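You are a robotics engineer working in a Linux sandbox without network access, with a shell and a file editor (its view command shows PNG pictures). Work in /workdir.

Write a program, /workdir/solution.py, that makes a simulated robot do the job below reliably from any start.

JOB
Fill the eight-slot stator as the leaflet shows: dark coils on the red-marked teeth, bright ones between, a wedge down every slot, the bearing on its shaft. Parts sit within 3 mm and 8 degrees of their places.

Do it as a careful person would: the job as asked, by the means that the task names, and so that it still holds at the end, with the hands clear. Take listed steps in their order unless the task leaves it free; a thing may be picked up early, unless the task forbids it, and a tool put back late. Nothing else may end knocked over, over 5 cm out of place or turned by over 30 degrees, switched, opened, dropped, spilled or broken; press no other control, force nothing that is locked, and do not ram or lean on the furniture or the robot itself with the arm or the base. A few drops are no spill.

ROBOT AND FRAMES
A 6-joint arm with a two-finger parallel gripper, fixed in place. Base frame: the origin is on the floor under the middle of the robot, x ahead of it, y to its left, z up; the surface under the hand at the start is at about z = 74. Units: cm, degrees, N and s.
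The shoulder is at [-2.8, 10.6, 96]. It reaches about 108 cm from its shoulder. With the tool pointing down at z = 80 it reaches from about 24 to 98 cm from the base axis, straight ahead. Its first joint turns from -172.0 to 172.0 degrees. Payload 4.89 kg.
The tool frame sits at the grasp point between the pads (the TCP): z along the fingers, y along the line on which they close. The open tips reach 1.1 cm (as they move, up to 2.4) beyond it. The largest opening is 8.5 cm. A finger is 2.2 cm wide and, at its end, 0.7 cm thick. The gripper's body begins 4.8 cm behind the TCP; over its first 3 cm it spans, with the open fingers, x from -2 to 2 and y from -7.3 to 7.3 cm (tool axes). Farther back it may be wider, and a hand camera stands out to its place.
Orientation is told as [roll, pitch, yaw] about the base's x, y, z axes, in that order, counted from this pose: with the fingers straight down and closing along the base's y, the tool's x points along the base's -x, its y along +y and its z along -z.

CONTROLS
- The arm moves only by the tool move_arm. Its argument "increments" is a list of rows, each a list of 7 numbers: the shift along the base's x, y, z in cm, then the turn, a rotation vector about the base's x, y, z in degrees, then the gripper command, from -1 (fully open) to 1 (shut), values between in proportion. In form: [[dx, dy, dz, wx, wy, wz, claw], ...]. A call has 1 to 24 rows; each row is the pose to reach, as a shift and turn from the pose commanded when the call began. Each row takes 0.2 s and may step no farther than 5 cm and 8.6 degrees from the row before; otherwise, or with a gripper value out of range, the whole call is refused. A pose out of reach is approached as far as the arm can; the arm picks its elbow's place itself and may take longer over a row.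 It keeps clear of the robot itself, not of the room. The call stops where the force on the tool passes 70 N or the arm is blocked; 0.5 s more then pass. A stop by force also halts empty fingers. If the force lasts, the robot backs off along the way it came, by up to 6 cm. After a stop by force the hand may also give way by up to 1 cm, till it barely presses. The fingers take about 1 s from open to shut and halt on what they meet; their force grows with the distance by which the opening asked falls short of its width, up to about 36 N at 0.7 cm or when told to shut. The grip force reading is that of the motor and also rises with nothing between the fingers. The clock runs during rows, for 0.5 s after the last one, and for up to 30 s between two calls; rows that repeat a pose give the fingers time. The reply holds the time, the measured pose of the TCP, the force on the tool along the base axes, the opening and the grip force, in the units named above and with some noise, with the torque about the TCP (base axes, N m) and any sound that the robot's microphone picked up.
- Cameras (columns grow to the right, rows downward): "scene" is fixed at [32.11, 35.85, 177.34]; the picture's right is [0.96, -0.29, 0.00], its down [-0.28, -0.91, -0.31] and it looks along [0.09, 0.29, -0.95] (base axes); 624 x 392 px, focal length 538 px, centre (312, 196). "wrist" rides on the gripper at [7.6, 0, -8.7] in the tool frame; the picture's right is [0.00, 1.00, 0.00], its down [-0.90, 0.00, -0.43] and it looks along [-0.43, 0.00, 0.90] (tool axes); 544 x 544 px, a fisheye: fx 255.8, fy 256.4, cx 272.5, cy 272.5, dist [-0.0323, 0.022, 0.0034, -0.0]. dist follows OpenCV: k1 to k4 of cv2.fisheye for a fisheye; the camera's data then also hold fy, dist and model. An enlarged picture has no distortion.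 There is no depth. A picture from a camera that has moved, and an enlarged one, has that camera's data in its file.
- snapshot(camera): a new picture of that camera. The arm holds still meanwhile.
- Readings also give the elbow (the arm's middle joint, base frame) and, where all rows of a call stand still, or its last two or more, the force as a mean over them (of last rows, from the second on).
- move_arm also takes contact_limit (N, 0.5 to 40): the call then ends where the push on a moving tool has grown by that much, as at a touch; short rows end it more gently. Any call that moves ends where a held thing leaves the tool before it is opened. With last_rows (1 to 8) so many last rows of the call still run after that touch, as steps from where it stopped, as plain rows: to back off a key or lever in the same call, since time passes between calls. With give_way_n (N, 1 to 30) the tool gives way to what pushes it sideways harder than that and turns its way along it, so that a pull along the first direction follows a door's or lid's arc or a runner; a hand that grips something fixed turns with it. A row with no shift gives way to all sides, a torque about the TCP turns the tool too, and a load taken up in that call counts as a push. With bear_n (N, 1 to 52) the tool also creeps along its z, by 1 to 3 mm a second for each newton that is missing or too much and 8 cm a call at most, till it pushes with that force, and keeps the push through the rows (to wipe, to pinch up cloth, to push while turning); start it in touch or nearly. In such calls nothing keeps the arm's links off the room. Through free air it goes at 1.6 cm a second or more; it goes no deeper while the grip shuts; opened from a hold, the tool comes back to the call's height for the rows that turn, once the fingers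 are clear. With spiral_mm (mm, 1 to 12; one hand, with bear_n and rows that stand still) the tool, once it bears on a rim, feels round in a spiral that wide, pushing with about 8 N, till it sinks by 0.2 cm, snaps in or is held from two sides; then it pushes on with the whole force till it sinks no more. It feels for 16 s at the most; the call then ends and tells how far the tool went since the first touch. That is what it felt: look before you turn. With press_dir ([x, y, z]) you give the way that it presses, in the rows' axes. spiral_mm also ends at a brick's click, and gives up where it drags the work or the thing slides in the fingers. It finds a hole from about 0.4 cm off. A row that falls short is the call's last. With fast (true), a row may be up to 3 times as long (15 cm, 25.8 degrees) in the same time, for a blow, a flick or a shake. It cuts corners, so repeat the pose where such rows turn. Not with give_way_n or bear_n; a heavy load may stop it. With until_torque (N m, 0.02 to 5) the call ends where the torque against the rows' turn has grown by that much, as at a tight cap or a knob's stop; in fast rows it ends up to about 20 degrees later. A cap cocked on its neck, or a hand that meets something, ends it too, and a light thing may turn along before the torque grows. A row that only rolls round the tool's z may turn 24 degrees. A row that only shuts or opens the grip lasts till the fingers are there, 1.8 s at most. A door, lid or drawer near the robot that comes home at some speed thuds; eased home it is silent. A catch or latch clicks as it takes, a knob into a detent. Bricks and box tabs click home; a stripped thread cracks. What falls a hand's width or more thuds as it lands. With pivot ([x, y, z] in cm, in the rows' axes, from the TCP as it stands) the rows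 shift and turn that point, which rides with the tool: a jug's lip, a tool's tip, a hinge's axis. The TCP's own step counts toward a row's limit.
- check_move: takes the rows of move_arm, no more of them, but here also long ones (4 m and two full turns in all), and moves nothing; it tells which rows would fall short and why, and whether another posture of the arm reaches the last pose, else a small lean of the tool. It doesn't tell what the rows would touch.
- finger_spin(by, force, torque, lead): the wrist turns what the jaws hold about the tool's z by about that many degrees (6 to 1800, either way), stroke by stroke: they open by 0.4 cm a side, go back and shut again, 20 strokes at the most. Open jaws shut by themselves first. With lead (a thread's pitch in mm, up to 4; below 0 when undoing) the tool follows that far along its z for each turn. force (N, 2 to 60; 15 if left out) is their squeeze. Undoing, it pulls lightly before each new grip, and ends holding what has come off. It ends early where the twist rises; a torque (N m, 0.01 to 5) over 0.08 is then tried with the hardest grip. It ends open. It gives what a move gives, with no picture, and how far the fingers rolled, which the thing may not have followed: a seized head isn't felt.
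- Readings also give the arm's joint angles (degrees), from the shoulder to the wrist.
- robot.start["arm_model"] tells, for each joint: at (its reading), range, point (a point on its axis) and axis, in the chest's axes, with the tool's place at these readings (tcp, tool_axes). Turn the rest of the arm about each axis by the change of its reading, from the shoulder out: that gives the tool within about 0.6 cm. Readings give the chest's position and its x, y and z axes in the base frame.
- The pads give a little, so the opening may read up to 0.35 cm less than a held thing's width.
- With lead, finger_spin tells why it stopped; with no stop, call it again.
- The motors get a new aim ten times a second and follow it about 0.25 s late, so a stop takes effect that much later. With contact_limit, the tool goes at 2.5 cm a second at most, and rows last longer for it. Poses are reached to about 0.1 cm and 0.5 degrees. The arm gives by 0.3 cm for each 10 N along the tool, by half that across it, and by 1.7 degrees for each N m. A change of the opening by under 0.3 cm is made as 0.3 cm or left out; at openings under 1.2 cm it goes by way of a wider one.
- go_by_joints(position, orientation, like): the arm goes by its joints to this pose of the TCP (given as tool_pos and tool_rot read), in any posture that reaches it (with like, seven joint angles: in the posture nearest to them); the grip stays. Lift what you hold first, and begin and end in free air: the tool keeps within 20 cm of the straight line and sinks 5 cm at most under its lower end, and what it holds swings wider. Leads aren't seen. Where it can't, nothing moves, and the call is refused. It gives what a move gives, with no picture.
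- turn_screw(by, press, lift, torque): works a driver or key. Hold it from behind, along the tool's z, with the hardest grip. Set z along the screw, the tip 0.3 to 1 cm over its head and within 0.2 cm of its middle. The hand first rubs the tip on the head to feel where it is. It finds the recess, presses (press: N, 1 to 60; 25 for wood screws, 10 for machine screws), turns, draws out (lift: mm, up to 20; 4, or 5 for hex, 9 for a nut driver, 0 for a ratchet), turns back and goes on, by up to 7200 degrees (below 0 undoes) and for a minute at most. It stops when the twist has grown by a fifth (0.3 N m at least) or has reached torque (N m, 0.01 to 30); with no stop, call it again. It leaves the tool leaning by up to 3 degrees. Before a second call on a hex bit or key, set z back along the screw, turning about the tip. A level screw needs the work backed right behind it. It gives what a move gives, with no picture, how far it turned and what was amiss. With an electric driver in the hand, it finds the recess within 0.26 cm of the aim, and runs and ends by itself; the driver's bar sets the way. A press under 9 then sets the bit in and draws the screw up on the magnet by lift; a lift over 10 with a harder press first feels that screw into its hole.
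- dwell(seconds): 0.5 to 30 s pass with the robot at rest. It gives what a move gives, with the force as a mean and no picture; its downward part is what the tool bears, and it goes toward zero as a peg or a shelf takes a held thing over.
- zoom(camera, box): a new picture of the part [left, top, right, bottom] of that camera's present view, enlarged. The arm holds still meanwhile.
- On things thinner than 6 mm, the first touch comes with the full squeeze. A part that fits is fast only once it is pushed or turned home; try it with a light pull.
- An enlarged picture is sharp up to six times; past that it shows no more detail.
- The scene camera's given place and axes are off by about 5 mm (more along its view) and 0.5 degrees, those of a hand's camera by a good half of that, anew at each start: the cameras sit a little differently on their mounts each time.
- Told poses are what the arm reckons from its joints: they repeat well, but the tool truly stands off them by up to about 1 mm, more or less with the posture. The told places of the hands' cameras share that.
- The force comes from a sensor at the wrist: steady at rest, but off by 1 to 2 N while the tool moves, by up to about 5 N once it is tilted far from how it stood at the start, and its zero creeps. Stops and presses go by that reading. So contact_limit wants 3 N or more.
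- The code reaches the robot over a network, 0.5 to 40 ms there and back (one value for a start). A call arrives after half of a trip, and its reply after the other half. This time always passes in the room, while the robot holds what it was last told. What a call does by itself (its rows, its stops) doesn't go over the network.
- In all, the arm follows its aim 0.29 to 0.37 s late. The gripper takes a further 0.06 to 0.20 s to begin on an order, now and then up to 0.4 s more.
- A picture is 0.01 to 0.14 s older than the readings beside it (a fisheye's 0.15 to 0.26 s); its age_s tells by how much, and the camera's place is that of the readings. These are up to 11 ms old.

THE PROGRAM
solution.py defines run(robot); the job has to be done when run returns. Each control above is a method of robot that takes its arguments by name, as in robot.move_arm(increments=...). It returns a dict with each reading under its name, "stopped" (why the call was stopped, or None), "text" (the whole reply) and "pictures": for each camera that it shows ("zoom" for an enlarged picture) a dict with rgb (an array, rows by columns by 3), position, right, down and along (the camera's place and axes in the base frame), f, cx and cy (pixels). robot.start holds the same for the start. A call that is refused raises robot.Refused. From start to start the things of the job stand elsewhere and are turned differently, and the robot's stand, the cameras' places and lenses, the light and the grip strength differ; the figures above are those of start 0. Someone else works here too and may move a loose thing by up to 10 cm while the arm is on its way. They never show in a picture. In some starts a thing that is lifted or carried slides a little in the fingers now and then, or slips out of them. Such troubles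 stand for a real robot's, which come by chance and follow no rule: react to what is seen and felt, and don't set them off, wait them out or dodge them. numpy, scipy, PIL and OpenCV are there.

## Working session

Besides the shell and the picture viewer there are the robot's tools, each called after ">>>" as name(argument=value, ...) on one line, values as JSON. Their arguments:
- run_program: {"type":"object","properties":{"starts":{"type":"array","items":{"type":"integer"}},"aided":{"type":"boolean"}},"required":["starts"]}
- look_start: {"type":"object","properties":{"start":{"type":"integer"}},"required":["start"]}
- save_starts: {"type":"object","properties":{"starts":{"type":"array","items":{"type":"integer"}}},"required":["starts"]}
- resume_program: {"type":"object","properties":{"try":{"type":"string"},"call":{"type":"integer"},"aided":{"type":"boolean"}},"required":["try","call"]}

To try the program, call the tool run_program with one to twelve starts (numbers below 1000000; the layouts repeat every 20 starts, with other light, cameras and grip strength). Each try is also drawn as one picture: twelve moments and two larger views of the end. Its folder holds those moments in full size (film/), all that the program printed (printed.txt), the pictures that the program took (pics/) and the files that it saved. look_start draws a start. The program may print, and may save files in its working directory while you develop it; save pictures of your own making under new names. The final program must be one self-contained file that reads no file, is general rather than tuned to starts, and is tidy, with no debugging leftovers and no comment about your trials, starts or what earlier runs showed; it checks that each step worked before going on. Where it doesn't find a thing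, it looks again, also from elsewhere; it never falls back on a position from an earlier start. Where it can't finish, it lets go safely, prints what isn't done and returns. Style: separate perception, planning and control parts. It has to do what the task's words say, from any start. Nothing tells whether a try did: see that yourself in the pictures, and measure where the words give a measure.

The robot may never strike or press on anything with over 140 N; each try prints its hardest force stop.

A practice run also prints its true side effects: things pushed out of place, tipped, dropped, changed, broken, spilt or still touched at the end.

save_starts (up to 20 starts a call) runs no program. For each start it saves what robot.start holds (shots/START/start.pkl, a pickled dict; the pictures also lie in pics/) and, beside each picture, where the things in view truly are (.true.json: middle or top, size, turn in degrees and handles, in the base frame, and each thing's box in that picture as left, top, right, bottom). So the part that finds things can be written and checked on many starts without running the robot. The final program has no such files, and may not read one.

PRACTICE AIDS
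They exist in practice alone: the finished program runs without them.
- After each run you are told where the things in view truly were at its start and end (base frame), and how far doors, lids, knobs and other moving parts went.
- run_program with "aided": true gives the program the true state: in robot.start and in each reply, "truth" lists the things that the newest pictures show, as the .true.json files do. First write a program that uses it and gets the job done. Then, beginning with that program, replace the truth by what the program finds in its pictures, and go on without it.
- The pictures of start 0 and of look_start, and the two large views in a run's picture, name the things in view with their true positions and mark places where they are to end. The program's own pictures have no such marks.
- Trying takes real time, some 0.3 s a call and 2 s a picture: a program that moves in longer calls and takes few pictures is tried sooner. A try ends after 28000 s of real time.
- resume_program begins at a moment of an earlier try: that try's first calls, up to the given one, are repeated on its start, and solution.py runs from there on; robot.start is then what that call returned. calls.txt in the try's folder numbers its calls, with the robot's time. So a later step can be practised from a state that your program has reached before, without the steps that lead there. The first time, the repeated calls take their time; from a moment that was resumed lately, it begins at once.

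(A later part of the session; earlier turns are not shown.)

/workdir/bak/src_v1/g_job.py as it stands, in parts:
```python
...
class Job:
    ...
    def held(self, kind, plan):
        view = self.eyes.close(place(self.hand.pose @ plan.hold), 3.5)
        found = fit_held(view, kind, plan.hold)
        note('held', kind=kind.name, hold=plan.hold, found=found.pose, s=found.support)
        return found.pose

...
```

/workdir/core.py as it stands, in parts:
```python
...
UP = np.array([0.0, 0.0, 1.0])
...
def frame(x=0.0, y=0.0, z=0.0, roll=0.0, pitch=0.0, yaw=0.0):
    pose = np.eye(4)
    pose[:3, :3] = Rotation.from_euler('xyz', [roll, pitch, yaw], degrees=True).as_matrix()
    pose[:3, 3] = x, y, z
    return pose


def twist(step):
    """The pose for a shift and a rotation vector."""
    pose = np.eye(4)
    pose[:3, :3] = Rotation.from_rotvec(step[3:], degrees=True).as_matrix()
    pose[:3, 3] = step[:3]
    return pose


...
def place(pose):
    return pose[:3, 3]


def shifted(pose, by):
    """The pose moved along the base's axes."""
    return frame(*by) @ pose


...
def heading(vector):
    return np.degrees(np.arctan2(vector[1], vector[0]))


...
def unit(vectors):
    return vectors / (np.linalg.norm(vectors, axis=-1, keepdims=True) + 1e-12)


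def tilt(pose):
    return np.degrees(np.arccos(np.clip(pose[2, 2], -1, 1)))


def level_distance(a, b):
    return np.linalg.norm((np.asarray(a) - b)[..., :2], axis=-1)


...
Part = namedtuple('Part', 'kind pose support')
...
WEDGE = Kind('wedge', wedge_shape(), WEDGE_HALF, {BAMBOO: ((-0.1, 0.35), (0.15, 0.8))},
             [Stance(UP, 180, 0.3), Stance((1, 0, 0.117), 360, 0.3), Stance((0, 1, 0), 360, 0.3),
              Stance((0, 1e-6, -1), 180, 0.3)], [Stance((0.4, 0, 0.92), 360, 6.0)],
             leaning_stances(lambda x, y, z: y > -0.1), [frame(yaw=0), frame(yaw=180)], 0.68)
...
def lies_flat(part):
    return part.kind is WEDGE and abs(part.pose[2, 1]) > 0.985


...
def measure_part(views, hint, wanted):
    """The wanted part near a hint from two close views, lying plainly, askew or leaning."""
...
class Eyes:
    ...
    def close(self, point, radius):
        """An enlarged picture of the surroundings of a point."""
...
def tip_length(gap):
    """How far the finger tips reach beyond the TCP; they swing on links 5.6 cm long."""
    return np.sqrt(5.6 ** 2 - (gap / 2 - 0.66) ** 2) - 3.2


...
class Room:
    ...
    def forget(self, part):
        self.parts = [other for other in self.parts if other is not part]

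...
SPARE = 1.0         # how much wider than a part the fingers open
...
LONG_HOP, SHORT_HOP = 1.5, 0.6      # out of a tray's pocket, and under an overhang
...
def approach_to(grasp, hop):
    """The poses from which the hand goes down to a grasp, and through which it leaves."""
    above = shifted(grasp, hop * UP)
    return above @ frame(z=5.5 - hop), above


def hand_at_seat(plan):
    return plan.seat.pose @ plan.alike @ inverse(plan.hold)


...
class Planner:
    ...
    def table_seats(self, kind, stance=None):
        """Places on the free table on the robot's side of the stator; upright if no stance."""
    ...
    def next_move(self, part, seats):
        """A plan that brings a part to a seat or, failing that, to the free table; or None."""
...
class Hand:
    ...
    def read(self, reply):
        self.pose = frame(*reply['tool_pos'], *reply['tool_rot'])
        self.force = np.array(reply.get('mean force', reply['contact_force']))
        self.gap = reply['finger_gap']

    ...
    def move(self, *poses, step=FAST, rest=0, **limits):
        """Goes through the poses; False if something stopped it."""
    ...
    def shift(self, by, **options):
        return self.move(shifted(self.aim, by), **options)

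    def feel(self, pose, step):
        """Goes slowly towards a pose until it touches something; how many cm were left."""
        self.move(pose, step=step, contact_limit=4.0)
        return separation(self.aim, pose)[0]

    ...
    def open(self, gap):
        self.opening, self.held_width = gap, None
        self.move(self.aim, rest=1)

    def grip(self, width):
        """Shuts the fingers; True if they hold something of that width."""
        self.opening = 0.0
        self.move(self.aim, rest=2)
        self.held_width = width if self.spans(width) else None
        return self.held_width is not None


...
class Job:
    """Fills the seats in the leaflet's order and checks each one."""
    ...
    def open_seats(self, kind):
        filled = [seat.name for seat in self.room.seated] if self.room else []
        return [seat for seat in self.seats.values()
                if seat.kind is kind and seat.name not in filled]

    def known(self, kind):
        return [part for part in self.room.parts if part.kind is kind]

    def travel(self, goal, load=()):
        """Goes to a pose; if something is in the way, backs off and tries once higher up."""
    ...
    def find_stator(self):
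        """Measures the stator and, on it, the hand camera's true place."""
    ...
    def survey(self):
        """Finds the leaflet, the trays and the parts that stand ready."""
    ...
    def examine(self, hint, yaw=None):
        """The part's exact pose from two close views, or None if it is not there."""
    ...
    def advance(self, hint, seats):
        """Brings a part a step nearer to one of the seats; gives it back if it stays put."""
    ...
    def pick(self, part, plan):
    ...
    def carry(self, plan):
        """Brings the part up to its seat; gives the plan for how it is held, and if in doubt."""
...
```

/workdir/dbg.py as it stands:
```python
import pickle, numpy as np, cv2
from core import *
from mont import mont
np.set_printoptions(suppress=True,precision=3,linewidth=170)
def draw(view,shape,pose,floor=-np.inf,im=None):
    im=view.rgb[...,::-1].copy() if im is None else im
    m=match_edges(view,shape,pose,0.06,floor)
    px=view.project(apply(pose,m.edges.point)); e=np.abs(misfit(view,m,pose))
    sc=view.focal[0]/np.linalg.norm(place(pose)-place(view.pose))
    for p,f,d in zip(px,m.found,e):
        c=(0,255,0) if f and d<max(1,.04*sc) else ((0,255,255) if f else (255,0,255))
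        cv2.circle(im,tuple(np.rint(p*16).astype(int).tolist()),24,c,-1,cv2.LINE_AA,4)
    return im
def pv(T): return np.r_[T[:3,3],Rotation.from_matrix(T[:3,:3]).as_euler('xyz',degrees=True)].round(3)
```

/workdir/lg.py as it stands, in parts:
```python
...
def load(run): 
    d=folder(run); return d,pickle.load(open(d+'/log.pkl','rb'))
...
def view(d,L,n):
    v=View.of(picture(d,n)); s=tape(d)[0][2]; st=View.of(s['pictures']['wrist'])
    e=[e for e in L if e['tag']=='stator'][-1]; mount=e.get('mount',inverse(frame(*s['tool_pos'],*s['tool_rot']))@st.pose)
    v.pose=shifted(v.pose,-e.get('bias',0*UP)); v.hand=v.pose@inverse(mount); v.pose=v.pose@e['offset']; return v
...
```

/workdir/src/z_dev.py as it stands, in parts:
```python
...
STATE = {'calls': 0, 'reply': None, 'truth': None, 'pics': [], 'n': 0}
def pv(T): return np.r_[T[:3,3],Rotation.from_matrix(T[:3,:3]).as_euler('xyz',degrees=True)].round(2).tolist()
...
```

```bash
cd /workdir && cat > t55.py <<'E'
from lg import *
stand=[];gone=[];weak=[];ent=[]
for d in sorted(glob.glob('runs/02[2369]_*')+glob.glob('runs/03*_*')):
    if not os.path.exists(d+'/log.pkl'): continue
    d,L=load(d); last=None; pend=None
    for i,e in enumerate(L):
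        t=e['tag']
        if t=='plan' and e['plan']: last=e
        if t=='held': held=e
        if t=='down' and held['kind']=='wedge': pend=(d[5:],e['call'],last['plan'][1],held['slid'])
        if t=='examine' and pend and e['kind']=='wedge':
            if abs(e['was'][2,3]-75.6)<0.15:
                stand.append((*pend,bool(e['found'] and abs(e['found'][0][0][2,2])>0.95))); pend=None
        if t=='gone':
            x=[h for h in L[:i] if h['tag']=='examine'][-1]; sv=[h for h in L[i:] if h['tag']=='survey'][:1]
            gone.append((d[5:],e['call'],x['kind'],pv(x['was'])[:3].round(0).tolist(),[(p[0][:6],pv(p[1])[:3].round(0).tolist()) for p in sv[0]['parts']][:3] if sv else None))
        if t=='examine' and e['found'] and e['found'][0][0][2,3]>81 and e['found'][0][1]>0.45+0.13*(e['kind']=='wedge'): weak.append((d[5:],e['call'],e['kind'],pv(e['found'][0][0]).round(0).tolist(),round(e['found'][0][1],2)))
    if '030' in d:
        en=[h['ok'] for h in L if h['tag']=='enter']; ent.append((sum(en),len(en)))
print('stand',sum(s[-1] for s in stand),len(stand),[s for s in stand if not s[-1]])
for g in gone: print('gone',g)
for w in weak: print('on stator',w)
print(ent)
E
python t55.py | cut -c1-400
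```

```text
stand 54 114 [('022_start13', 1079, 1, False, False), ('022_start16', 865, 0, True, False), ('022_start16', 962, 1, True, False), ('022_start16', 984, 0, False, False), ('022_start16', 1002, 0, False, False), ('022_start16', 1130, 0, True, False), ('022_start16', 1148, 0, False, False), ('022_start16', 1167, 0, False, False), ('022_start3', 1211, 0, False, False), ('022_start3', 1229, 0, True, Fal
gone ('022_start13', 581, 'wedge', [60.0, 48.0, 77.0], [('wedge', [58.0, 60.0, 77.0]), ('wedge', [62.0, 56.0, 77.0]), ('wedge', [65.0, 53.0, 77.0])])
gone ('022_start3', 884, 'wedge', [45.0, 61.0, 74.0], [('wedge', [58.0, 38.0, 77.0]), ('wedge', [51.0, 46.0, 77.0]), ('wedge', [55.0, 42.0, 77.0])])
gone ('022_start3', 930, 'wedge', [42.0, 44.0, 78.0], [('wedge', [58.0, 38.0, 77.0]), ('wedge', [55.0, 42.0, 77.0]), ('wedge', [48.0, 49.0, 77.0])])
gone ('022_start3', 960, 'wedge', [45.0, 61.0, 74.0], [('wedge', [58.0, 38.0, 77.0]), ('wedge', [51.0, 46.0, 77.0]), ('wedge', [48.0, 49.0, 77.0])])
gone ('022_start3', 1011, 'wedge', [42.0, 44.0, 78.0], [('wedge', [58.0, 38.0, 77.0]), ('wedge', [55.0, 42.0, 77.0]), ('wedge', [48.0, 49.0, 77.0])])
gone ('022_start3', 1041, 'wedge', [45.0, 61.0, 74.0], [('wedge', [55.0, 42.0, 77.0]), ('wedge', [51.0, 46.0, 77.0]), ('wedge', [58.0, 38.0, 77.0])])
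gone ('022_start3', 2359, 'wedge', [45.0, 61.0, 74.0], [('wedge', [58.0, 38.0, 77.0]), ('wedge', [55.0, 42.0, 77.0]), ('wedge', [48.0, 49.0, 77.0])])
gone ('022_start9', 855, 'wedge', [60.0, 12.0, 84.0], [('wedge', [64.0, -14.0, 77.0]), ('wedge', [64.0, -9.0, 77.0]), ('wedge', [64.0, -4.0, 77.0])])
gone ('022_start9', 937, 'wedge', [60.0, 12.0, 84.0], [('wedge', [64.0, -9.0, 77.0]), ('wedge', [64.0, -14.0, 77.0]), ('wedge', [64.0, 1.0, 77.0])])
gone ('029_start125', 512, 'dark coil', [58.0, 26.0, 84.0], [('wedge', [63.0, 6.0, 77.0]), ('wedge', [63.0, 1.0, 77.0]), ('wedge', [64.0, -4.0, 77.0])])
gone ('029_start147', 804, 'wedge', [30.0, 50.0, 74.0], [('bearin', [55.0, 69.0, 75.0])])
gone ('030_start163', 331, 'bright coil', [22.0, 75.0, 77.0], [('wedge', [51.0, 46.0, 77.0]), ('wedge', [48.0, 49.0, 77.0]), ('wedge', [55.0, 42.0, 77.0])])
gone ('030_start164', 1053, 'wedge', [32.0, 36.0, 74.0], [('bearin', [55.0, 55.0, 76.0]), ('wedge', [31.0, 57.0, 77.0])])
gone ('030_start164', 1071, 'wedge', [31.0, 57.0, 77.0], [('bearin', [55.0, 55.0, 76.0])])
on stator ('022_start3', 1359, 'wedge', [38.0, 59.0, 85.0, -5.0, 2.0, 112.0], np.float64(0.87))
on stator ('022_start3', 1634, 'wedge', [38.0, 58.0, 84.0, -1.0, 0.0, 110.0], np.float64(0.88))
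on stator ('022_start3', 1869, 'wedge', [38.0, 58.0, 85.0, -1.0, 1.0, 110.0], np.float64(0.95))
on stator ('022_start3', 2226, 'wedge', [38.0, 58.0, 85.0, -3.0, 1.0, 110.0], np.float64(1.0))
on stator ('022_start3', 2481, 'wedge', [35.0, 62.0, 84.0, 154.0, 3.0, 155.0], np.float64(0.73))
on stator ('022_start3', 2671, 'wedge', [38.0, 58.0, 85.0, -1.0, 0.0, 110.0], np.float64(0.99))
on stator ('022_start3', 2790, 'wedge', [34.0, 61.0, 85.0, -180.0, 0.0, 157.0], np.float64(0.58))
on stator ('022_start3', 2977, 'wedge', [38.0, 58.0, 84.0, 116.0, 62.0, 49.0], np.float64(0.65))
on stator ('022_start3', 2981, 'wedge', [34.0, 61.0, 85.0, 154.0, 9.0, 151.0], np.float64(0.65))
on stator ('022_start3', 3009, 'wedge', [38.0, 58.0, 83.0, -0.0, 0.0, 110.0], np.float64(0.83))
on stator ('022_start3', 3100, 'wedge', [38.0, 59.0, 84.0, 60.0, -60.0, -125.0], np.float64(0.62))
on stator ('022_start3', 3208, 'wedge', [38.0, 58.0, 83.0, -0.0, 0.0, 110.0], np.float64(0.84))
on stator ('022_start9', 839, 'wedge', [62.0, 19.0, 85.0, 177.0, 3.0, 110.0], np.float64(0.59))
on stator ('022_start9', 851, 'wedge', [60.0, 12.0, 84.0, 6.0, 24.0, 23.0], np.float64(0.86))
on stator ('022_start9', 855, 'wedge', [60.0, 12.0, 84.0, 178.0, 4.0, 19.0], np.float64(0.66))
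on stator ('022_start9', 933, 'wedge', [60.0, 12.0, 84.0, 170.0, 53.0, -166.0], np.float64(0.77))
on stator ('022_start9', 937, 'wedge', [61.0, 12.0, 83.0, 180.0, 0.0, 27.0], np.float64(0.67))
on stator ('022_start9', 967, 'wedge', [62.0, 19.0, 85.0, 177.0, 3.0, 111.0], np.float64(0.59))
on stator ('022_start9', 971, 'wedge', [61.0, 12.0, 84.0, 172.0, -30.0, -154.0], np.float64(0.63))
on stator ('022_start9', 1047, 'wedge', [63.0, 15.0, 84.0, 154.0, 11.0, 61.0], np.float64(0.7))
on stator ('022_start9', 1165, 'wedge', [62.0, 19.0, 85.0, 177.0, 4.0, 110.0], np.float64(0.59))
on stator ('022_start9', 1201, 'wedge', [60.0, 12.0, 84.0, 5.0, 23.0, 23.0], np.float64(0.94))
on stator ('022_start9', 1205, 'wedge', [60.0, 12.0, 84.0, 171.0, 66.0, -164.0], np.float64(0.68))
on stator ('026_start119', 658, 'wedge', [40.0, 65.0, 84.0, 5.0, 3.0, 28.0], np.float64(0.79))
on stator ('026_start119', 662, 'wedge', [41.0, 65.0, 84.0, 6.0, 0.0, 28.0], np.float64(0.94))
on stator ('029_start125', 512, 'dark coil', [58.0, 28.0, 82.0, -0.0, -0.0, 95.0], np.float64(0.47))
on stator ('030_start163', 517, 'wedge', [35.0, 62.0, 85.0, -2.0, 1.0, 156.0], np.float64(0.99))
on stator ('030_start164', 720, 'wedge', [40.0, 50.0, 85.0, 180.0, -0.0, 69.0], np.float64(0.67))
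on stator ('030_start164', 724, 'wedge', [40.0, 50.0, 85.0, 180.0, -0.0, 69.0], np.float64(0.69))
on stator ('030_start164', 928, 'wedge', [40.0, 50.0, 85.0, 180.0, -0.0, 69.0], np.float64(0.66))
[(17, 17), (17, 17), (17, 17), (17, 17), (18, 20), (15, 18), (17, 17), (17, 17), (17, 17), (17, 17), (17, 17), (17, 17)]
```

```bash
cd /workdir && cat > t56.py <<'E'
from lg import *
rows=[]
for d in sorted(glob.glob('runs/02[3-9]_*')+glob.glob('runs/03*_*')):
    if not os.path.exists(d+'/log.pkl'): continue
    d,L=load(d); last=None; pend=None
    for i,e in enumerate(L):
        t=e['tag']
        if t=='plan' and e['plan']: last=e
        if t=='held': held=e
        if t=='holdfit': hf=e
        if t=='down' and held['kind']=='wedge': pend=(e,last,held,hf)
        if t=='examine' and pend and e['kind']=='wedge' and abs(e['was'][2,3]-75.6)<0.15 and e['found']:
            dn,pl,h,f=pend; pend=None
            hand=frame(*dn['reply']['tool_pos'],*dn['reply']['tool_rot']); p=e['found'][0][0]
            away=-unit(hand[:3,2]*(1,1,0))
            w=hand@h['hold']; wk=hand@f['kept'][0]; wm=hand@f['moved'][0]
            tl=lambda w: round(float(np.degrees(w[:3,2]@away)),1)
            rows.append((d[5:],dn['call'],'ax',pl['plan'][1],'flat' if abs(pl['part'][2,1])>0.985 else 'odd','slid' if h['slid'] else '    ','UP  ' if abs(p[2,2])>0.95 else 'fell',round(float((place(p)-place(e['was']))@away),1),'tilt',tl(w),tl(wk),tl(wm),round(f['kept'][1],2),round(f['moved'][1],2),'z',round(w[2,3],2),'lean',round(tilt(hand)),dn['reply']['contact_force']))
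for r in rows: print(*r)
E
python t56.py | cut -c1-150
```

```text
023_start11 491 ax 1 odd      UP   0.1 tilt -0.4 0.0 25.0 0.61 0.62 z 75.41 lean 0 [0.2, 0.3, 0.2]
023_start4 532 ax 1 odd      fell -0.6 tilt -1.0 0.1 -0.1 0.62 0.64 z 75.78 lean 1 [-0.3, 0.3, 1.3]
023_start4 554 ax 0 flat      fell -1.6 tilt -0.2 -0.0 4.6 0.5 0.57 z 75.71 lean 45 [0.4, 0.3, 2.5]
023_start4 572 ax 0 flat      UP   0.1 tilt 0.1 -0.9 4.6 0.69 0.76 z 75.74 lean 44 [-0.1, 0.4, 0.8]
023_start4 981 ax 2 flat      fell -0.0 tilt 7.0 6.9 7.1 0.36 0.47 z 75.85 lean 44 [-0.4, -0.1, 1.0]
024_start4 78 ax 1 odd slid fell -0.2 tilt -0.7 -0.3 -10.9 0.6 0.83 z 75.57 lean 46 [-0.6, 0.0, 0.5]
024_start4 97 ax 0 flat      fell 1.7 tilt -0.2 -0.1 -26.9 0.53 0.56 z 75.62 lean 66 [-0.2, 0.1, 0.4]
024_start4 115 ax 0 flat      fell -1.6 tilt -0.2 0.3 -1.5 0.73 0.7 z 75.69 lean 44 [-0.2, 0.5, 0.9]
024_start4 133 ax 0 flat      fell 1.6 tilt 0.1 1.1 2.0 0.52 0.54 z 75.69 lean 44 [1.2, 0.5, 2.2]
024_start4 150 ax 0 flat      fell -1.6 tilt -0.4 0.3 3.1 0.59 0.62 z 75.7 lean 44 [1.2, -0.3, 2.5]
024_start4 168 ax 0 flat      UP   -0.1 tilt -0.0 1.0 6.4 0.74 0.76 z 75.62 lean 44 [0.0, 0.3, 1.1]
025_start4 100 ax 1 odd slid UP   -0.2 tilt 0.2 0.1 -4.5 0.58 0.75 z 75.58 lean 45 [-0.9, 0.4, 0.1]
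025_start4 234 ax 1 odd      fell 0.2 tilt 0.3 -0.2 21.5 0.61 0.62 z 75.82 lean 9 [-0.2, 0.2, 1.6]
025_start4 254 ax 0 flat      fell 1.7 tilt -0.1 0.2 2.0 0.49 0.53 z 75.75 lean 44 [1.0, 0.4, 2.7]
025_start4 272 ax 0 flat      fell -1.6 tilt 0.1 0.2 2.2 0.5 0.52 z 75.79 lean 44 [1.0, 0.3, 2.2]
025_start4 290 ax 0 flat      fell -1.6 tilt -0.2 0.6 1.7 0.78 0.78 z 75.65 lean 44 [-0.6, 0.0, 0.4]
025_start4 308 ax 0 flat      UP   -0.0 tilt 0.1 0.1 1.3 0.55 0.56 z 75.75 lean 44 [0.2, 0.2, 2.4]
026_start100 597 ax 0 flat      fell -1.7 tilt 0.0 0.3 3.2 0.74 0.76 z 75.67 lean 44 [-3.2, 2.6, 1.2]
026_start100 615 ax 0 flat      fell 1.5 tilt 0.0 1.1 3.4 0.65 0.68 z 75.71 lean 44 [3.4, -1.8, 0.5]
026_start100 633 ax 0 flat      UP   -0.1 tilt 0.3 1.6 3.4 0.69 0.73 z 75.71 lean 44 [3.0, -1.4, 0.8]
026_start107 807 ax 1 odd      fell -0.3 tilt 0.7 0.0 0.0 0.64 0.64 z 75.42 lean 11 [0.1, -0.4, 0.1]
026_start107 827 ax 0 flat      fell 1.5 tilt 0.4 1.6 4.2 0.64 0.68 z 75.7 lean 43 [0.1, 0.7, 1.4]
026_start107 844 ax 0 flat      UP   0.0 tilt -0.2 0.7 3.1 0.58 0.6 z 75.6 lean 44 [0.2, 0.7, 0.4]
026_start107 984 ax 1 odd slid fell 0.1 tilt 0.9 -0.3 -6.9 0.45 0.61 z 75.54 lean 45 [-0.3, 0.1, -0.6]
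026_start107 1003 ax 0 flat      fell 1.7 tilt 0.0 0.6 3.4 0.7 0.72 z 75.7 lean 44 [-0.7, -0.5, -0.4]
026_start107 1022 ax 0 flat      fell -1.6 tilt 0.0 0.7 3.2 0.71 0.72 z 75.65 lean 44 [-1.1, -0.9, 0.2]
026_start107 1040 ax 0 flat      UP   -0.1 tilt -0.2 0.2 5.1 0.42 0.44 z 75.65 lean 44 [0.2, 0.4, 0.4]
026_start112 772 ax 1 odd slid fell -0.1 tilt 0.4 0.0 0.1 0.45 0.61 z 75.57 lean 44 [0.0, -1.3, 0.6]
026_start112 835 ax 0 flat      fell -1.7 tilt -0.1 0.3 2.9 0.72 0.7 z 75.68 lean 44 [0.6, 0.2, 0.7]
026_start112 853 ax 0 flat      UP   -0.0 tilt 0.0 -0.1 -21.2 0.33 0.4 z 75.72 lean 44 [-1.0, -1.4, -1.1]
026_start119 535 ax 1 odd      UP   0.2 tilt -0.8 0.1 -1.5 0.57 0.67 z 75.73 lean 1 [-0.1, -1.5, -0.3]
026_start119 673 ax 0 odd      fell 1.7 tilt 0.0 -1.2 -1.2 0.87 0.87 z 75.28 lean 6 [-0.6, -1.4, 0.2]
026_start119 690 ax 0 flat      UP   -0.1 tilt 0.2 0.2 20.0 0.36 0.44 z 75.51 lean 44 [-2.8, -2.0, 3.0]
026_start119 762 ax 1 odd slid UP   -0.0 tilt 2.2 -0.1 -1.3 0.42 0.54 z 75.52 lean 43 [-1.1, -3.9, 1.4]
026_start119 927 ax 1 odd slid fell -0.1 tilt 0.3 0.1 -17.8 0.57 0.7 z 75.78 lean 20 [-1.3, -2.1, 0.3]
026_start119 946 ax 0 flat      fell 1.5 tilt -0.1 -0.6 -13.2 0.55 0.47 z 75.58 lean 44 [-3.5, -0.3, 2.6]
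026_start119 965 ax 0 flat      fell 1.6 tilt -0.4 -0.5 21.9 0.59 0.54 z 75.62 lean 44 [-3.5, -0.4, 1.7]
026_start119 983 ax 0 flat      fell -1.8 tilt -0.3 0.1 4.3 0.56 0.56 z 75.54 lean 44 [-3.2, -1.0, 1.5]
026_start119 1001 ax 0 flat slid fell -1.6 tilt -0.3 0.7 9.2 0.23 0.68 z 75.86 lean 45 [1.6, -3.5, -0.9]
026_start119 1018 ax 0 flat      UP   -0.1 tilt -0.0 -0.4 19.6 0.45 0.44 z 75.62 lean 44 [-3.0, -0.8, 2.4]
027_start101 574 ax 1 odd      fell 0.2 tilt -0.8 -0.1 2.4 0.68 0.7 z 75.63 lean 1 [1.6, 0.1, 1.0]
027_start101 656 ax 0 flat      UP   -0.0 tilt 0.0 0.5 2.3 0.48 0.48 z 75.64 lean 44 [2.1, -0.4, 1.1]
028_start107 662 ax 0 flat      fell 1.6 tilt 0.1 0.7 5.7 0.68 0.72 z 75.66 lean 44 [-0.1, -0.9, 0.0]
028_start107 680 ax 0 flat      fell -1.6 tilt -0.3 0.4 2.9 0.75 0.77 z 75.64 lean 45 [-0.2, -0.1, 0.4]
028_start107 698 ax 0 flat      UP   -0.0 tilt 0.2 1.3 2.1 0.68 0.66 z 75.7 lean 44 [0.4, 0.7, 1.2]
028_start107 932 ax 0 flat slid fell 1.7 tilt 0.1 0.0 -20.7 0.56 1.0 z 75.58 lean 52 [-0.5, -0.3, -0.2]
028_start107 950 ax 0 flat      fell -1.7 tilt -0.2 0.4 2.5 0.72 0.71 z 75.68 lean 44 [-0.3, -0.2, -0.6]
028_start107 967 ax 0 flat      fell 1.6 tilt 0.0 0.6 6.0 0.52 0.59 z 75.67 lean 44 [0.7, 0.5, 0.7]
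028_start107 984 ax 0 flat      fell -1.6 tilt -0.2 0.2 4.8 0.51 0.52 z 75.65 lean 44 [0.3, 0.6, 0.7]
028_start107 1001 ax 0 flat      UP   -0.1 tilt -0.1 0.8 3.6 0.72 0.69 z 75.67 lean 44 [-0.6, -0.6, -0.4]
029_start122 668 ax 1 odd slid UP   -0.1 tilt 0.5 0.0 2.6 0.59 0.72 z 75.6 lean 45 [2.3, -1.8, 1.6]
029_start141 479 ax 1 odd      UP   -0.0 tilt -0.3 -0.0 3.5 0.66 0.67 z 75.42 lean 12 [0.0, 0.2, -0.3]
029_start141 591 ax 0 flat      fell 1.5 tilt 0.4 0.9 3.0 0.84 0.85 z 75.72 lean 44 [-2.1, -0.4, 1.4]
029_start141 609 ax 0 flat      fell -1.7 tilt -0.2 0.5 3.9 0.74 0.76 z 75.67 lean 44 [-2.0, 0.0, 1.6]
029_start141 627 ax 0 flat      fell 1.7 tilt 0.0 0.2 4.2 0.58 0.63 z 75.63 lean 44 [1.4, 0.4, -0.5]
029_start141 645 ax 0 flat      fell -1.7 tilt -0.1 0.1 3.5 0.54 0.57 z 75.62 lean 44 [1.2, 0.7, -0.4]
029_start141 663 ax 0 flat      UP   -0.1 tilt -0.1 0.4 8.3 0.75 0.76 z 75.66 lean 44 [-2.2, -0.2, 1.2]
029_start141 852 ax 1 odd slid UP   -0.1 tilt 0.4 -0.2 -3.2 0.7 0.85 z 75.57 lean 45 [0.1, -1.2, 1.3]
029_start147 412 ax 1 odd      UP   -0.0 tilt -1.6 -0.0 26.7 0.6 0.69 z 75.77 lean 1 [0.0, 0.1, 0.2]
029_start147 843 ax 0 flat slid fell 1.5 tilt -0.4 -1.1 -21.5 0.59 1.0 z 75.66 lean 52 [1.5, -0.7, 1.1]
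029_start147 861 ax 0 flat      UP   -0.1 tilt 0.1 0.6 4.6 0.74 0.76 z 75.65 lean 44 [0.8, -0.3, 1.9]
030_start125 599 ax 1 odd      fell -0.3 tilt 0.5 0.1 -22.8 0.65 0.67 z 75.4 lean 12 [-0.7, -0.1, 0.8]
030_start125 618 ax 0 flat      UP   -0.0 tilt -0.0 -0.7 9.6 0.49 0.56 z 75.69 lean 44 [-0.8, -1.7, 1.3]
030_start163 528 ax 1 odd      UP   0.1 tilt -0.6 -0.0 -3.6 0.69 0.61 z 75.53 lean 1 [-0.5, 0.2, 0.7]
030_start164 767 ax 0 flat slid fell 1.7 tilt -0.2 -0.8 -19.5 0.36 1.0 z 75.64 lean 52 [-1.9, 1.1, 0.8]
030_start164 785 ax 0 flat      fell 1.6 tilt 0.1 0.3 6.1 0.46 0.48 z 75.71 lean 44 [-1.8, 0.8, 0.7]
030_start164 982 ax 0 flat      fell 1.6 tilt -0.0 -0.1 4.7 0.36 0.41 z 75.76 lean 44 [-1.9, 1.0, 1.1]
030_start164 1001 ax 0 flat      UP   0.0 tilt -0.2 -0.1 3.5 0.37 0.38 z 75.64 lean 44 [-1.7, 0.6, 1.3]
```

```bash
cd /workdir && cat > hook_stand.py <<'E'
def _true_wedge(p):
    t=[x for x in (STATE['truth'] or []) if 'wedge' in x['name'] and np.linalg.norm(np.array(x['centre'])-p)<3]
    return t[0] if t else None
def _put(self, plan, var):
    hand, width, seat = self.hand, plan.grip.width, plan.seat
    pose = hand_at_seat(self.carry(plan)[0])
    t0=_true_wedge(place(hand.pose@plan.hold))
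    away=-unit(pose[:3,2]*(1,1,0)); axis=np.cross(UP,away); c=place(seat.pose)
    pose=frame(*c)@twist(np.r_[0,0,0,axis*var.get('tilt',0)])@frame(*-c)@pose
    hand.move(shifted(pose, 2.0 * UP), step=1.0)
    hand.feel(shifted(pose, -0.6 * UP), var.get('step',0.1))
    if var.get('down'): hand.shift(-var['down']*UP, rest=2)
    self.eyes.close(c,3.7); t1=_true_wedge(c); f=hand.force[2]; z=(hand.pose@plan.hold)[2,3]
    hand.open(width + SPARE)
    self.eyes.close(c,3.7); t2=_true_wedge(c)
    hand.move(*approach_to(hand.aim, LONG_HOP)[::-1], step=1.0)
    g=lambda t:t and (t['tilt'],t['foot_top_z'][0])
    return g(t0),g(t1),round(f,1),round(z,2),g(t2)
def _do(self):
    self.find_stator(); self.survey()
    VARS=json.load(open('/workdir/stand.json'))
    part=min(self.known(WEDGE),key=lambda p:level_distance(place(p.pose),self.arm.base))
    seats=self.open_seats(WEDGE)
    self.room.forget(part); self.advance(part,self.planner.table_seats(WEDGE))
    part=self.room.parts.pop(); k=0; res=None
    while True:
        self.hand.opening=5.0
        part=self.examine(part)
        if part is None: print('lost'); return
        if res: print(res,'UP' if part.pose[2,2]>0.95 else 'fell'); res=None
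        if k>=len(VARS): return
        if not lies_flat(part):
            top=frame(*(place(part.pose)+(1.0+tip_length(0))*UP),yaw=heading(part.pose[:,0])); n=part.pose[:3,1]*(-1)**k
            self.hand.opening=0.0; self.travel(shifted(top,1.6*n+3*UP)); self.hand.move(shifted(top,1.6*n),shifted(top,-0.2*n),shifted(top,4*UP),step=0.6)
            part=Part(WEDGE,shifted(part.pose,-1.6*n),1.0); continue
        plan=self.planner.next_move(part,seats)
        if not self.pick(part,plan): print('nogrip'); continue
        res=(VARS[k],plan.grip.axis,round(tilt(plan.grip.pose)),*_put(self,plan,VARS[k])); k+=1
        part=Part(WEDGE,plan.seat.pose,1.0)
Job.do=_do
E
cp hook_stand.py hook.py; python - <<'E'
import json
V=[{},{'down':0.12},{'tilt':-3},{'tilt':3},{'down':0.3}]*3
json.dump(V,open('/workdir/stand.json','w'))
E
```

```text
(no output)
```

>>> run_program(starts=[165,170], aided=true)

```text
start 165: the program ran to its end; ended at 794 s after 373 calls; force stops 0; side effects: none; picture: runs/031_start165/film.png
truly, at the start (base frame, cm): dark running coil middle [56.5, 53.0, 77.4], turned 0.0 degrees; broad bamboo wedge middle [56.5, 6.0, 76.8], turned 0.0 degrees; bright starting coil middle [63.5, 53.0, 77.4], turned 0.0 degrees; broad bamboo wedge middle [56.5, 1.0, 76.8], turned 0.0 degrees; dark running coil middle [63.5, 48.0, 77.4], turned 0.0 degrees; broad bamboo wedge middle [56.5, -4.0, 76.8], turned 0.0 degrees; bright starting coil middle [56.5, 48.0, 77.4], turned 0.0 degrees; broad bamboo wedge middle [56.5, -9.0, 76.8], turned 0.0 degrees; dark running coil middle [56.5, 43.0, 77.4], turned 0.0 degrees; broad bamboo wedge middle [63.5, 6.0, 76.8], turned 0.0 degrees; bright starting coil middle [63.5, 43.0, 77.4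], turned 0.0 degrees; broad bamboo wedge middle [63.5, 1.0, 76.8], turned 0.0 degrees; dark running coil middle [63.5, 38.0, 77.4], turned 0.0 degrees; broad bamboo wedge middle [63.5, -4.0, 76.8], turned 0.0 degrees; bright starting coil middle [56.5, 38.0, 77.4], turned 0.0 degrees; broad bamboo wedge middle [63.5, -9.0, 76.8], turned 0.0 degrees
truly, at the end (base frame, cm): dark running coil middle [56.5, 53.0, 77.4], turned 0.0 degrees; broad bamboo wedge middle [56.5, 6.0, 76.8], turned 0.0 degrees; bright starting coil middle [63.5, 53.0, 77.4], turned 0.0 degrees; broad bamboo wedge middle [42.5, 15.3, 75.6], turned -67.0 degrees; dark running coil middle [63.5, 48.0, 77.4], turned 0.0 degrees; broad bamboo wedge middle [56.5, -4.0, 76.8], turned 0.0 degrees; bright starting coil middle [56.5, 48.0, 77.4], turned 0.0 degrees; broad bamboo wedge middle [56.5, -9.0, 76.8], turned 0.0 degrees; dark running coil middle [56.5, 43.0, 77.4], turned 0.0 degrees; broad bamboo wedge middle [63.5, 6.0, 76.8], turned 0.0 degrees; bright starting coil middle [63.5, 43.0, 77.4], turned 0.0 degrees; broad bamboo wedge middle [63.5, 1.0, 76.8], turned 0.0 degrees; dark running coil middle [63.5, 38.0, 77.4], turned 0.0 degrees; broad bamboo wedge middle [63.5, -4.0, 76.8], turned 0.0 degrees; bright starting coil middle [56.5, 38.0, 77.4], turned 0.0 degrees; broad bamboo wedge middle [63.5, -9.0, 76.8], turned 0.0 degrees
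({}, 0, 46, (1, 76.7), (1, 74.0), np.float64(2.2), np.float64(75.78), (0, 74.0)) UP
({'down': 0.12}, 0, 46, (1, 76.9), (1, 74.0), np.float64(2.7), np.float64(75.64), (0, 74.0)) UP
({'tilt': -3}, 0, 46, (1, 76.8), (3, 74.0), np.float64(2.2), np.float64(75.79), (90, 74.0)) fell
({'tilt': 3}, 0, 46, (0, 76.9), (3, 74.0), np.float64(-0.3), np.float64(75.6), (90, 74.0)) fell
({'down': 0.3}, 0, 46, (1, 76.9), (0, 74.0), np.float64(9.5), np.float64(75.57), (90, 74.0)) fell
({}, 0, 46, (0, 76.9), (1, 74.0), np.float64(0.0), np.float64(75.62), (1, 74.0)) UP
({'down': 0.12}, 0, 46, (1, 76.7), (1, 74.0), np.float64(4.5), np.float64(75.78), (90, 74.0)) fell
({'tilt': -3}, 0, 46, (0, 76.9), (3, 74.0), np.float64(-0.6), np.float64(75.63), (90, 74.0)) fell
({'tilt': 3}, 0, 46, (1, 76.8), (2, 74.0), np.float64(1.7), np.float64(75.75), (90, 74.0)) fell
({'down': 0.3}, 0, 46, (0, 76.8), (1, 74.0), np.float64(9.9), np.float64(75.72), (90, 74.0)) fell
({}, 0, 46, (1, 76.9), (1, 74.0), np.float64(-0.1), np.float64(75.55), (90, 74.0)) fell
({'down': 0.12}, 0, 46, (1, 76.8), (0, 74.0), np.float64(3.4), np.float64(75.64), (90, 74.0)) fell
({'tilt': -3}, 0, 46, (1, 76.9), (3, 74.0), np.float64(0.1), np.float64(75.65), (90, 74.0)) fell
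({'tilt': 3}, 0, 46, (0, 76.8), (3, 74.0), np.float64(2.4), np.float64(75.72), (90, 74.0)) fell
({'down': 0.3}, 0, 46, (1, 76.7), (1, 74.0), np.float64(9.6), np.float64(75.79), (0, 74.0)) UP
Not done: dark coil on tooth 1, dark coil on tooth 5, dark coil on tooth 3, dark coil on tooth 7, bright coil on tooth 2, bright coil on tooth 8, bright coil on tooth 6, bright coil on tooth 4, wedge on slot 1, wedge on slot 8, wedge on slot 2, wedge on slot 7, wedge on slot 5, wedge on slot 4, wedge on slot 3, wedge on slot 6, bearing on the shaft
real 860 []

start 170: the program ran to its end; ended at 823 s after 390 calls; force stops 0; side effects: none; picture: runs/031_start170/film.png
truly, at the start (base frame, cm): dark running coil middle [20.2, 73.9, 77.4], turned 45.0 degrees; broad bamboo wedge middle [53.4, 40.7, 76.8], turned 45.0 degrees; bright starting coil middle [25.1, 78.8, 77.4], turned 45.0 degrees; broad bamboo wedge middle [56.9, 37.1, 76.8], turned 45.0 degrees; dark running coil middle [28.6, 75.3, 77.4], turned 45.0 degrees; broad bamboo wedge middle [60.5, 33.6, 76.8], turned 45.0 degrees; bright starting coil middle [23.7, 70.4, 77.4], turned 45.0 degrees; broad bamboo wedge middle [64.0, 30.1, 76.8], turned 45.0 degrees; dark running coil middle [27.2, 66.8, 77.4], turned 45.0 degrees; broad bamboo wedge middle [58.3, 45.6, 76.8], turned 45.0 degrees; bright starting coil middle [32.2, 71.8, 77.4], turned 45.0 degrees; broad bamboo wedge middle [61.9, 42.1, 76.8], turned 45.0 degrees; dark running coil middle [35.7, 68.2, 77.4], turned 45.0 degrees; broad bamboo wedge middle [65.4, 38.5, 76.8], turned 45.0 degrees; bright starting coil middle [30.8, 63.3, 77.4], turned 45.0 degrees; broad bamboo wedge middle [68.9, 35.0, 76.8], turned 45.0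 degrees
truly, at the end (base frame, cm): dark running coil middle [20.2, 73.9, 77.4], turned 45.0 degrees; broad bamboo wedge middle [32.0, 40.1, 74.1], turned 145.0 degrees; bright starting coil middle [25.1, 78.8, 77.4], turned 45.0 degrees; broad bamboo wedge middle [56.9, 37.1, 76.8], turned 45.0 degrees; dark running coil middle [28.6, 75.3, 77.4], turned 45.0 degrees; broad bamboo wedge middle [60.5, 33.6, 76.8], turned 45.0 degrees; bright starting coil middle [23.7, 70.4, 77.4], turned 45.0 degrees; broad bamboo wedge middle [64.0, 30.1, 76.8], turned 45.0 degrees; dark running coil middle [27.2, 66.8, 77.4], turned 45.0 degrees; broad bamboo wedge middle [58.3, 45.6, 76.8], turned 45.0 degrees; bright starting coil middle [32.2, 71.8, 77.4], turned 45.0 degrees; broad bamboo wedge middle [61.9, 42.1, 76.8], turned 45.0 degrees; dark running coil middle [35.7, 68.2, 77.4], turned 45.0 degrees; broad bamboo wedge middle [65.4, 38.5, 76.8], turned 45.0 degrees; bright starting coil middle [30.8, 63.3, 77.4], turned 45.0 degrees; broad bamboo wedge middle [68.9, 35.0, 76.8], turned 45.0 degrees
({}, 0, 46, (0, 76.8), (0, 74.0), np.float64(0.5), np.float64(75.76), (0, 74.0)) UP
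({'down': 0.12}, 0, 46, (0, 77.0), (0, 74.0), np.float64(5.8), np.float64(75.57), (0, 74.0)) UP
({'tilt': -3}, 0, 46, (0, 76.8), (3, 74.0), np.float64(1.3), np.float64(75.71), (90, 74.0)) fell
({'tilt': 3}, 0, 46, (0, 76.9), (3, 74.0), np.float64(3.2), np.float64(75.58), (90, 74.0)) fell
({'down': 0.3}, 0, 46, (1, 76.9), (1, 74.0), np.float64(11.6), np.float64(75.61), (0, 74.0)) UP
({}, 0, 46, (1, 76.9), (0, 74.0), np.float64(2.7), np.float64(75.59), (0, 74.0)) UP
({'down': 0.12}, 0, 46, (1, 76.8), (1, 74.0), np.float64(3.2), np.float64(75.69), (90, 74.0)) fell
({'tilt': -3}, 0, 46, (1, 76.7), (3, 74.0), np.float64(1.0), np.float64(75.71), (90, 74.0)) fell
({'tilt': 3}, 0, 46, (1, 76.9), (2, 74.0), np.float64(3.3), np.float64(75.54), (90, 74.0)) fell
({'down': 0.3}, 0, 46, (1, 76.8), (0, 74.0), np.float64(8.6), np.float64(75.7), (90, 74.0)) fell
({}, 0, 46, (0, 76.8), (0, 74.0), np.float64(0.9), np.float64(75.67), (0, 74.0)) UP
({'down': 0.12}, 0, 46, (0, 76.9), (0, 74.0), np.float64(6.0), np.float64(75.6), (1, 74.0)) UP
({'tilt': -3}, 0, 46, (0, 76.8), (3, 74.0), np.float64(0.8), np.float64(75.71), (90, 74.0)) fell
({'tilt': 3}, 0, 46, (0, 77.0), (3, 74.0), np.float64(2.8), np.float64(75.57), (90, 74.0)) fell
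({'down': 0.3}, 0, 46, (0, 76.9), (0, 74.0), np.float64(12.5), np.float64(75.63), (90, 74.0)) fell
Not done: dark coil on tooth 1, dark coil on tooth 5, dark coil on tooth 3, dark coil on tooth 7, bright coil on tooth 2, bright coil on tooth 8, bright coil on tooth 4, bright coil on tooth 6, wedge on slot 1, wedge on slot 8, wedge on slot 2, wedge on slot 7, wedge on slot 5, wedge on slot 4, wedge on slot 3, wedge on slot 6, bearing on the shaft
real 877 []
```

```bash
cd /workdir && python - <<'E'
import json
s=open('hook_stand.py').read()
a=s.index("    if var.get('down')"); b=s.index("def _do")
s=s[:a]+'''    if var.get('up'): hand.shift(var['up']*UP)
    if var.get('rest'): hand.move(hand.aim, rest=var['rest'])
    f=hand.force[2]
    for g in var.get('gaps',[]): hand.open(width+g)
    hand.open(width + SPARE)
    hand.move(*approach_to(hand.aim, LONG_HOP)[::-1], step=1.0)
    return (round(float(f),1),)
'''+s[b:]
s=s.replace("print(res,'UP' if part.pose[2,2]>0.95 else 'fell')","OUT.setdefault(str(res[0]),[]).append((res[-1],int(part.pose[2,2]>0.95)))").replace("if k>=len(VARS): return","if k>=len(VARS): [print(*x) for x in OUT.items()]; self.seats={}; return")
s="OUT={}\n"+s
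open('hook.py','w').write(s)
V=[{},{'rest':5},{'rest':5,'gaps':[-0.3,0.05,0.4]},{'rest':5,'up':0.08},{'rest':5,'step':0.04}]*6
json.dump(V,open('/workdir/stand.json','w'))
E
```

```text
(no output)
```

>>> run_program(starts=[165,170], aided=true)

```text
start 165: the program ran to its end; ended at 1651 s after 725 calls; force stops 0; side effects: none; picture: runs/032_start165/film.png
truly, at the start (base frame, cm): dark running coil middle [56.5, 53.0, 77.4], turned 0.0 degrees; broad bamboo wedge middle [56.5, 6.0, 76.8], turned 0.0 degrees; bright starting coil middle [63.5, 53.0, 77.4], turned 0.0 degrees; broad bamboo wedge middle [56.5, 1.0, 76.8], turned 0.0 degrees; dark running coil middle [63.5, 48.0, 77.4], turned 0.0 degrees; broad bamboo wedge middle [56.5, -4.0, 76.8], turned 0.0 degrees; bright starting coil middle [56.5, 48.0, 77.4], turned 0.0 degrees; broad bamboo wedge middle [56.5, -9.0, 76.8], turned 0.0 degrees; dark running coil middle [56.5, 43.0, 77.4], turned 0.0 degrees; broad bamboo wedge middle [63.5, 6.0, 76.8], turned 0.0 degrees; bright starting coil middle [63.5, 43.0, 77.4], turned 0.0 degrees; broad bamboo wedge middle [63.5, 1.0, 76.8], turned 0.0 degrees; dark running coil middle [63.5, 38.0, 77.4], turned 0.0 degrees; broad bamboo wedge middle [63.5, -4.0, 76.8], turned 0.0 degrees; bright starting coil middle [56.5, 38.0, 77.4], turned 0.0 degrees; broad bamboo wedge middle [63.5, -9.0, 76.8], turned 0.0 degrees
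truly, at the end (base frame, cm): dark running coil middle [56.5, 53.0, 77.4], turned 0.0 degrees; broad bamboo wedge middle [56.5, 6.0, 76.8], turned 0.0 degrees; bright starting coil middle [63.5, 53.0, 77.4], turned 0.0 degrees; broad bamboo wedge middle [43.0, 14.0, 74.1], turned -67.0 degrees; dark running coil middle [63.5, 48.0, 77.4], turned 0.0 degrees; broad bamboo wedge middle [56.5, -4.0, 76.8], turned 0.0 degrees; bright starting coil middle [56.5, 48.0, 77.4], turned 0.0 degrees; broad bamboo wedge middle [56.5, -9.0, 76.8], turned 0.0 degrees; dark running coil middle [56.5, 43.0, 77.4], turned 0.0 degrees; broad bamboo wedge middle [63.5, 6.0, 76.8], turned 0.0 degrees; bright starting coil middle [63.5, 43.0, 77.4], turned 0.0 degrees; broad bamboo wedge middle [63.5, 1.0, 76.8], turned 0.0 degrees; dark running coil middle [63.5, 38.0, 77.4], turned 0.0 degrees; broad bamboo wedge middle [63.5, -4.0, 76.8], turned 0.0 degrees; bright starting coil middle [56.5, 38.0, 77.4], turned 0.0 degrees; broad bamboo wedge middle [63.5, -9.0, 76.8], turned 0.0 degrees
{} [(-0.1, 1), (0.6, 1), (-0.4, 0), (0.7, 1), (2.2, 0), (0.3, 0)]
{'rest': 5} [(-0.1, 1), (1.3, 0), (-0.5, 1), (1.8, 1), (2.3, 1), (0.2, 0)]
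{'rest': 5, 'gaps': [-0.3, 0.05, 0.4]} [(1.5, 0), (1.6, 0), (1.4, 1), (-0.1, 1), (1.8, 0), (0.6, 0)]
{'rest': 5, 'up': 0.08} [(1.1, 0), (-1.0, 1), (-1.1, 1), (1.6, 1), (2.0, 0), (0.0, 0)]
{'rest': 5, 'step': 0.04} [(-0.2, 0), (-0.1, 0), (2.0, 1), (-0.1, 1), (1.9, 1), (2.7, 0)]
Not done: the whole job
real 1726 []

start 170: the program ran to its end; ended at 1693 s after 744 calls; force stops 0; side effects: none; picture: runs/032_start170/film.png
truly, at the start (base frame, cm): dark running coil middle [20.2, 73.9, 77.4], turned 45.0 degrees; broad bamboo wedge middle [53.4, 40.7, 76.8], turned 45.0 degrees; bright starting coil middle [25.1, 78.8, 77.4], turned 45.0 degrees; broad bamboo wedge middle [56.9, 37.1, 76.8], turned 45.0 degrees; dark running coil middle [28.6, 75.3, 77.4], turned 45.0 degrees; broad bamboo wedge middle [60.5, 33.6, 76.8], turned 45.0 degrees; bright starting coil middle [23.7, 70.4, 77.4], turned 45.0 degrees; broad bamboo wedge middle [64.0, 30.1, 76.8], turned 45.0 degrees; dark running coil middle [27.2, 66.8, 77.4], turned 45.0 degrees; broad bamboo wedge middle [58.3, 45.6, 76.8], turned 45.0 degrees; bright starting coil middle [32.2, 71.8, 77.4], turned 45.0 degrees; broad bamboo wedge middle [61.9, 42.1, 76.8], turned 45.0 degrees; dark running coil middle [35.7, 68.2, 77.4], turned 45.0 degrees; broad bamboo wedge middle [65.4, 38.5, 76.8], turned 45.0 degrees; bright starting coil middle [30.8, 63.3, 77.4], turned 45.0 degrees; broad bamboo wedge middle [68.9, 35.0, 76.8], turned 45.0 degrees
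truly, at the end (base frame, cm): dark running coil middle [20.2, 73.9, 77.4], turned 45.0 degrees; broad bamboo wedge middle [33.4, 39.0, 75.6], turned 145.0 degrees; bright starting coil middle [25.1, 78.8, 77.4], turned 45.0 degrees; broad bamboo wedge middle [56.9, 37.1, 76.8], turned 45.0 degrees; dark running coil middle [28.6, 75.3, 77.4], turned 45.0 degrees; broad bamboo wedge middle [60.5, 33.6, 76.8], turned 45.0 degrees; bright starting coil middle [23.7, 70.4, 77.4], turned 45.0 degrees; broad bamboo wedge middle [64.0, 30.1, 76.8], turned 45.0 degrees; dark running coil middle [27.2, 66.8, 77.4], turned 45.0 degrees; broad bamboo wedge middle [58.3, 45.6, 76.8], turned 45.0 degrees; bright starting coil middle [32.2, 71.8, 77.4], turned 45.0 degrees; broad bamboo wedge middle [61.9, 42.1, 76.8], turned 45.0 degrees; dark running coil middle [35.7, 68.2, 77.4], turned 45.0 degrees; broad bamboo wedge middle [65.4, 38.5, 76.8], turned 45.0 degrees; bright starting coil middle [30.8, 63.3, 77.4], turned 45.0 degrees; broad bamboo wedge middle [68.9, 35.0, 76.8], turned 45.0 degrees
{} [(2.8, 1), (1.1, 0), (1.1, 0), (0.3, 1), (0.3, 0), (3.0, 0)]
{'rest': 5} [(3.0, 1), (2.9, 1), (0.6, 1), (-0.4, 1), (2.6, 1), (0.1, 1)]
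{'rest': 5, 'gaps': [-0.3, 0.05, 0.4]} [(0.6, 1), (3.2, 0), (0.3, 1), (2.6, 0), (-0.0, 0), (2.7, 0)]
{'rest': 5, 'up': 0.08} [(2.6, 0), (0.2, 1), (2.4, 1), (-0.0, 0), (2.3, 1), (2.5, 0)]
{'rest': 5, 'step': 0.04} [(0.8, 0), (2.7, 1), (0.2, 1), (-0.1, 1), (0.0, 1), (2.8, 1)]
Not done: the whole job
real 1756 []
```

```bash
cd /workdir && rm -f hook.py && cat > t57.py <<'E'
from lg import *
import time
d,L=load(sys.argv[1]); a,b=int(sys.argv[2]),int(sys.argv[3])
for e in L:
    if e['tag']=='search' and a<=e['call']<=b and len(e['pics'])>=2:
        vs=[view(d,L,n) for n in e['pics'][-2:]]
        out=[];t=time.time()
        for p,s in e['hints'][:5]:
            h=Part(WEDGE,p,s)
            m=measure_part(vs,h,lambda f:True)
            out.append((pv(p)[:3].round(0).astype(int).tolist(),round(float(s),2),m and round(float(m.support),2)))
        print(e['call'],len(e['hints']),out,round(time.time()-t))
E
python t57.py 030_start164 660 710
```

```text
668 8 [([41, 54, 84], 0.65, 0.91), ([41, 50, 85], 0.64, 0.75), ([43, 55, 77], 0.58, 0.62), ([40, 52, 87], 0.47, 0.47), ([40, 47, 88], 0.42, 0.51)] 40
672 17 [([55, 53, 78], 0.65, 0.64), ([40, 54, 86], 0.64, 0.64), ([38, 53, 89], 0.61, 0.74), ([56, 52, 75], 0.58, 0.67), ([37, 57, 86], 0.55, 0.63)] 49
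676 6 [([54, 54, 78], 0.62, 0.77), ([57, 54, 77], 0.58, 0.73), ([53, 55, 76], 0.56, 0.68), ([52, 32, 76], 0.54, 0.94), ([50, 46, 76], 0.51, 0.53)] 41
680 15 [([18, 81, 76], 0.58, 0.73), ([29, 68, 78], 0.57, 0.66), ([23, 61, 76], 0.54, 0.61), ([16, 80, 76], 0.51, 0.68), ([12, 73, 77], 0.47, 0.67)] 42
684 3 [([51, 31, 76], 0.62, 0.99), ([50, 32, 77], 0.44, 0.99), ([36, 46, 76], 0.38, 0.67)] 21
688 8 [([25, 61, 76], 0.77, 0.77), ([32, 54, 78], 0.55, 0.71), ([13, 71, 77], 0.47, 0.47), ([29, 53, 76], 0.42, 0.55), ([16, 68, 77], 0.42, None)] 32
696 1 [([31, 48, 84], 0.44, 0.44)] 9
700 2 [([40, 56, 84], 0.41, 0.6), ([37, 57, 77], 0.39, 0.42)] 14
704 0 [] 0
708 2 [([43, 56, 87], 0.39, 0.51), ([40, 54, 78], 0.35, 0.52)] 15
```

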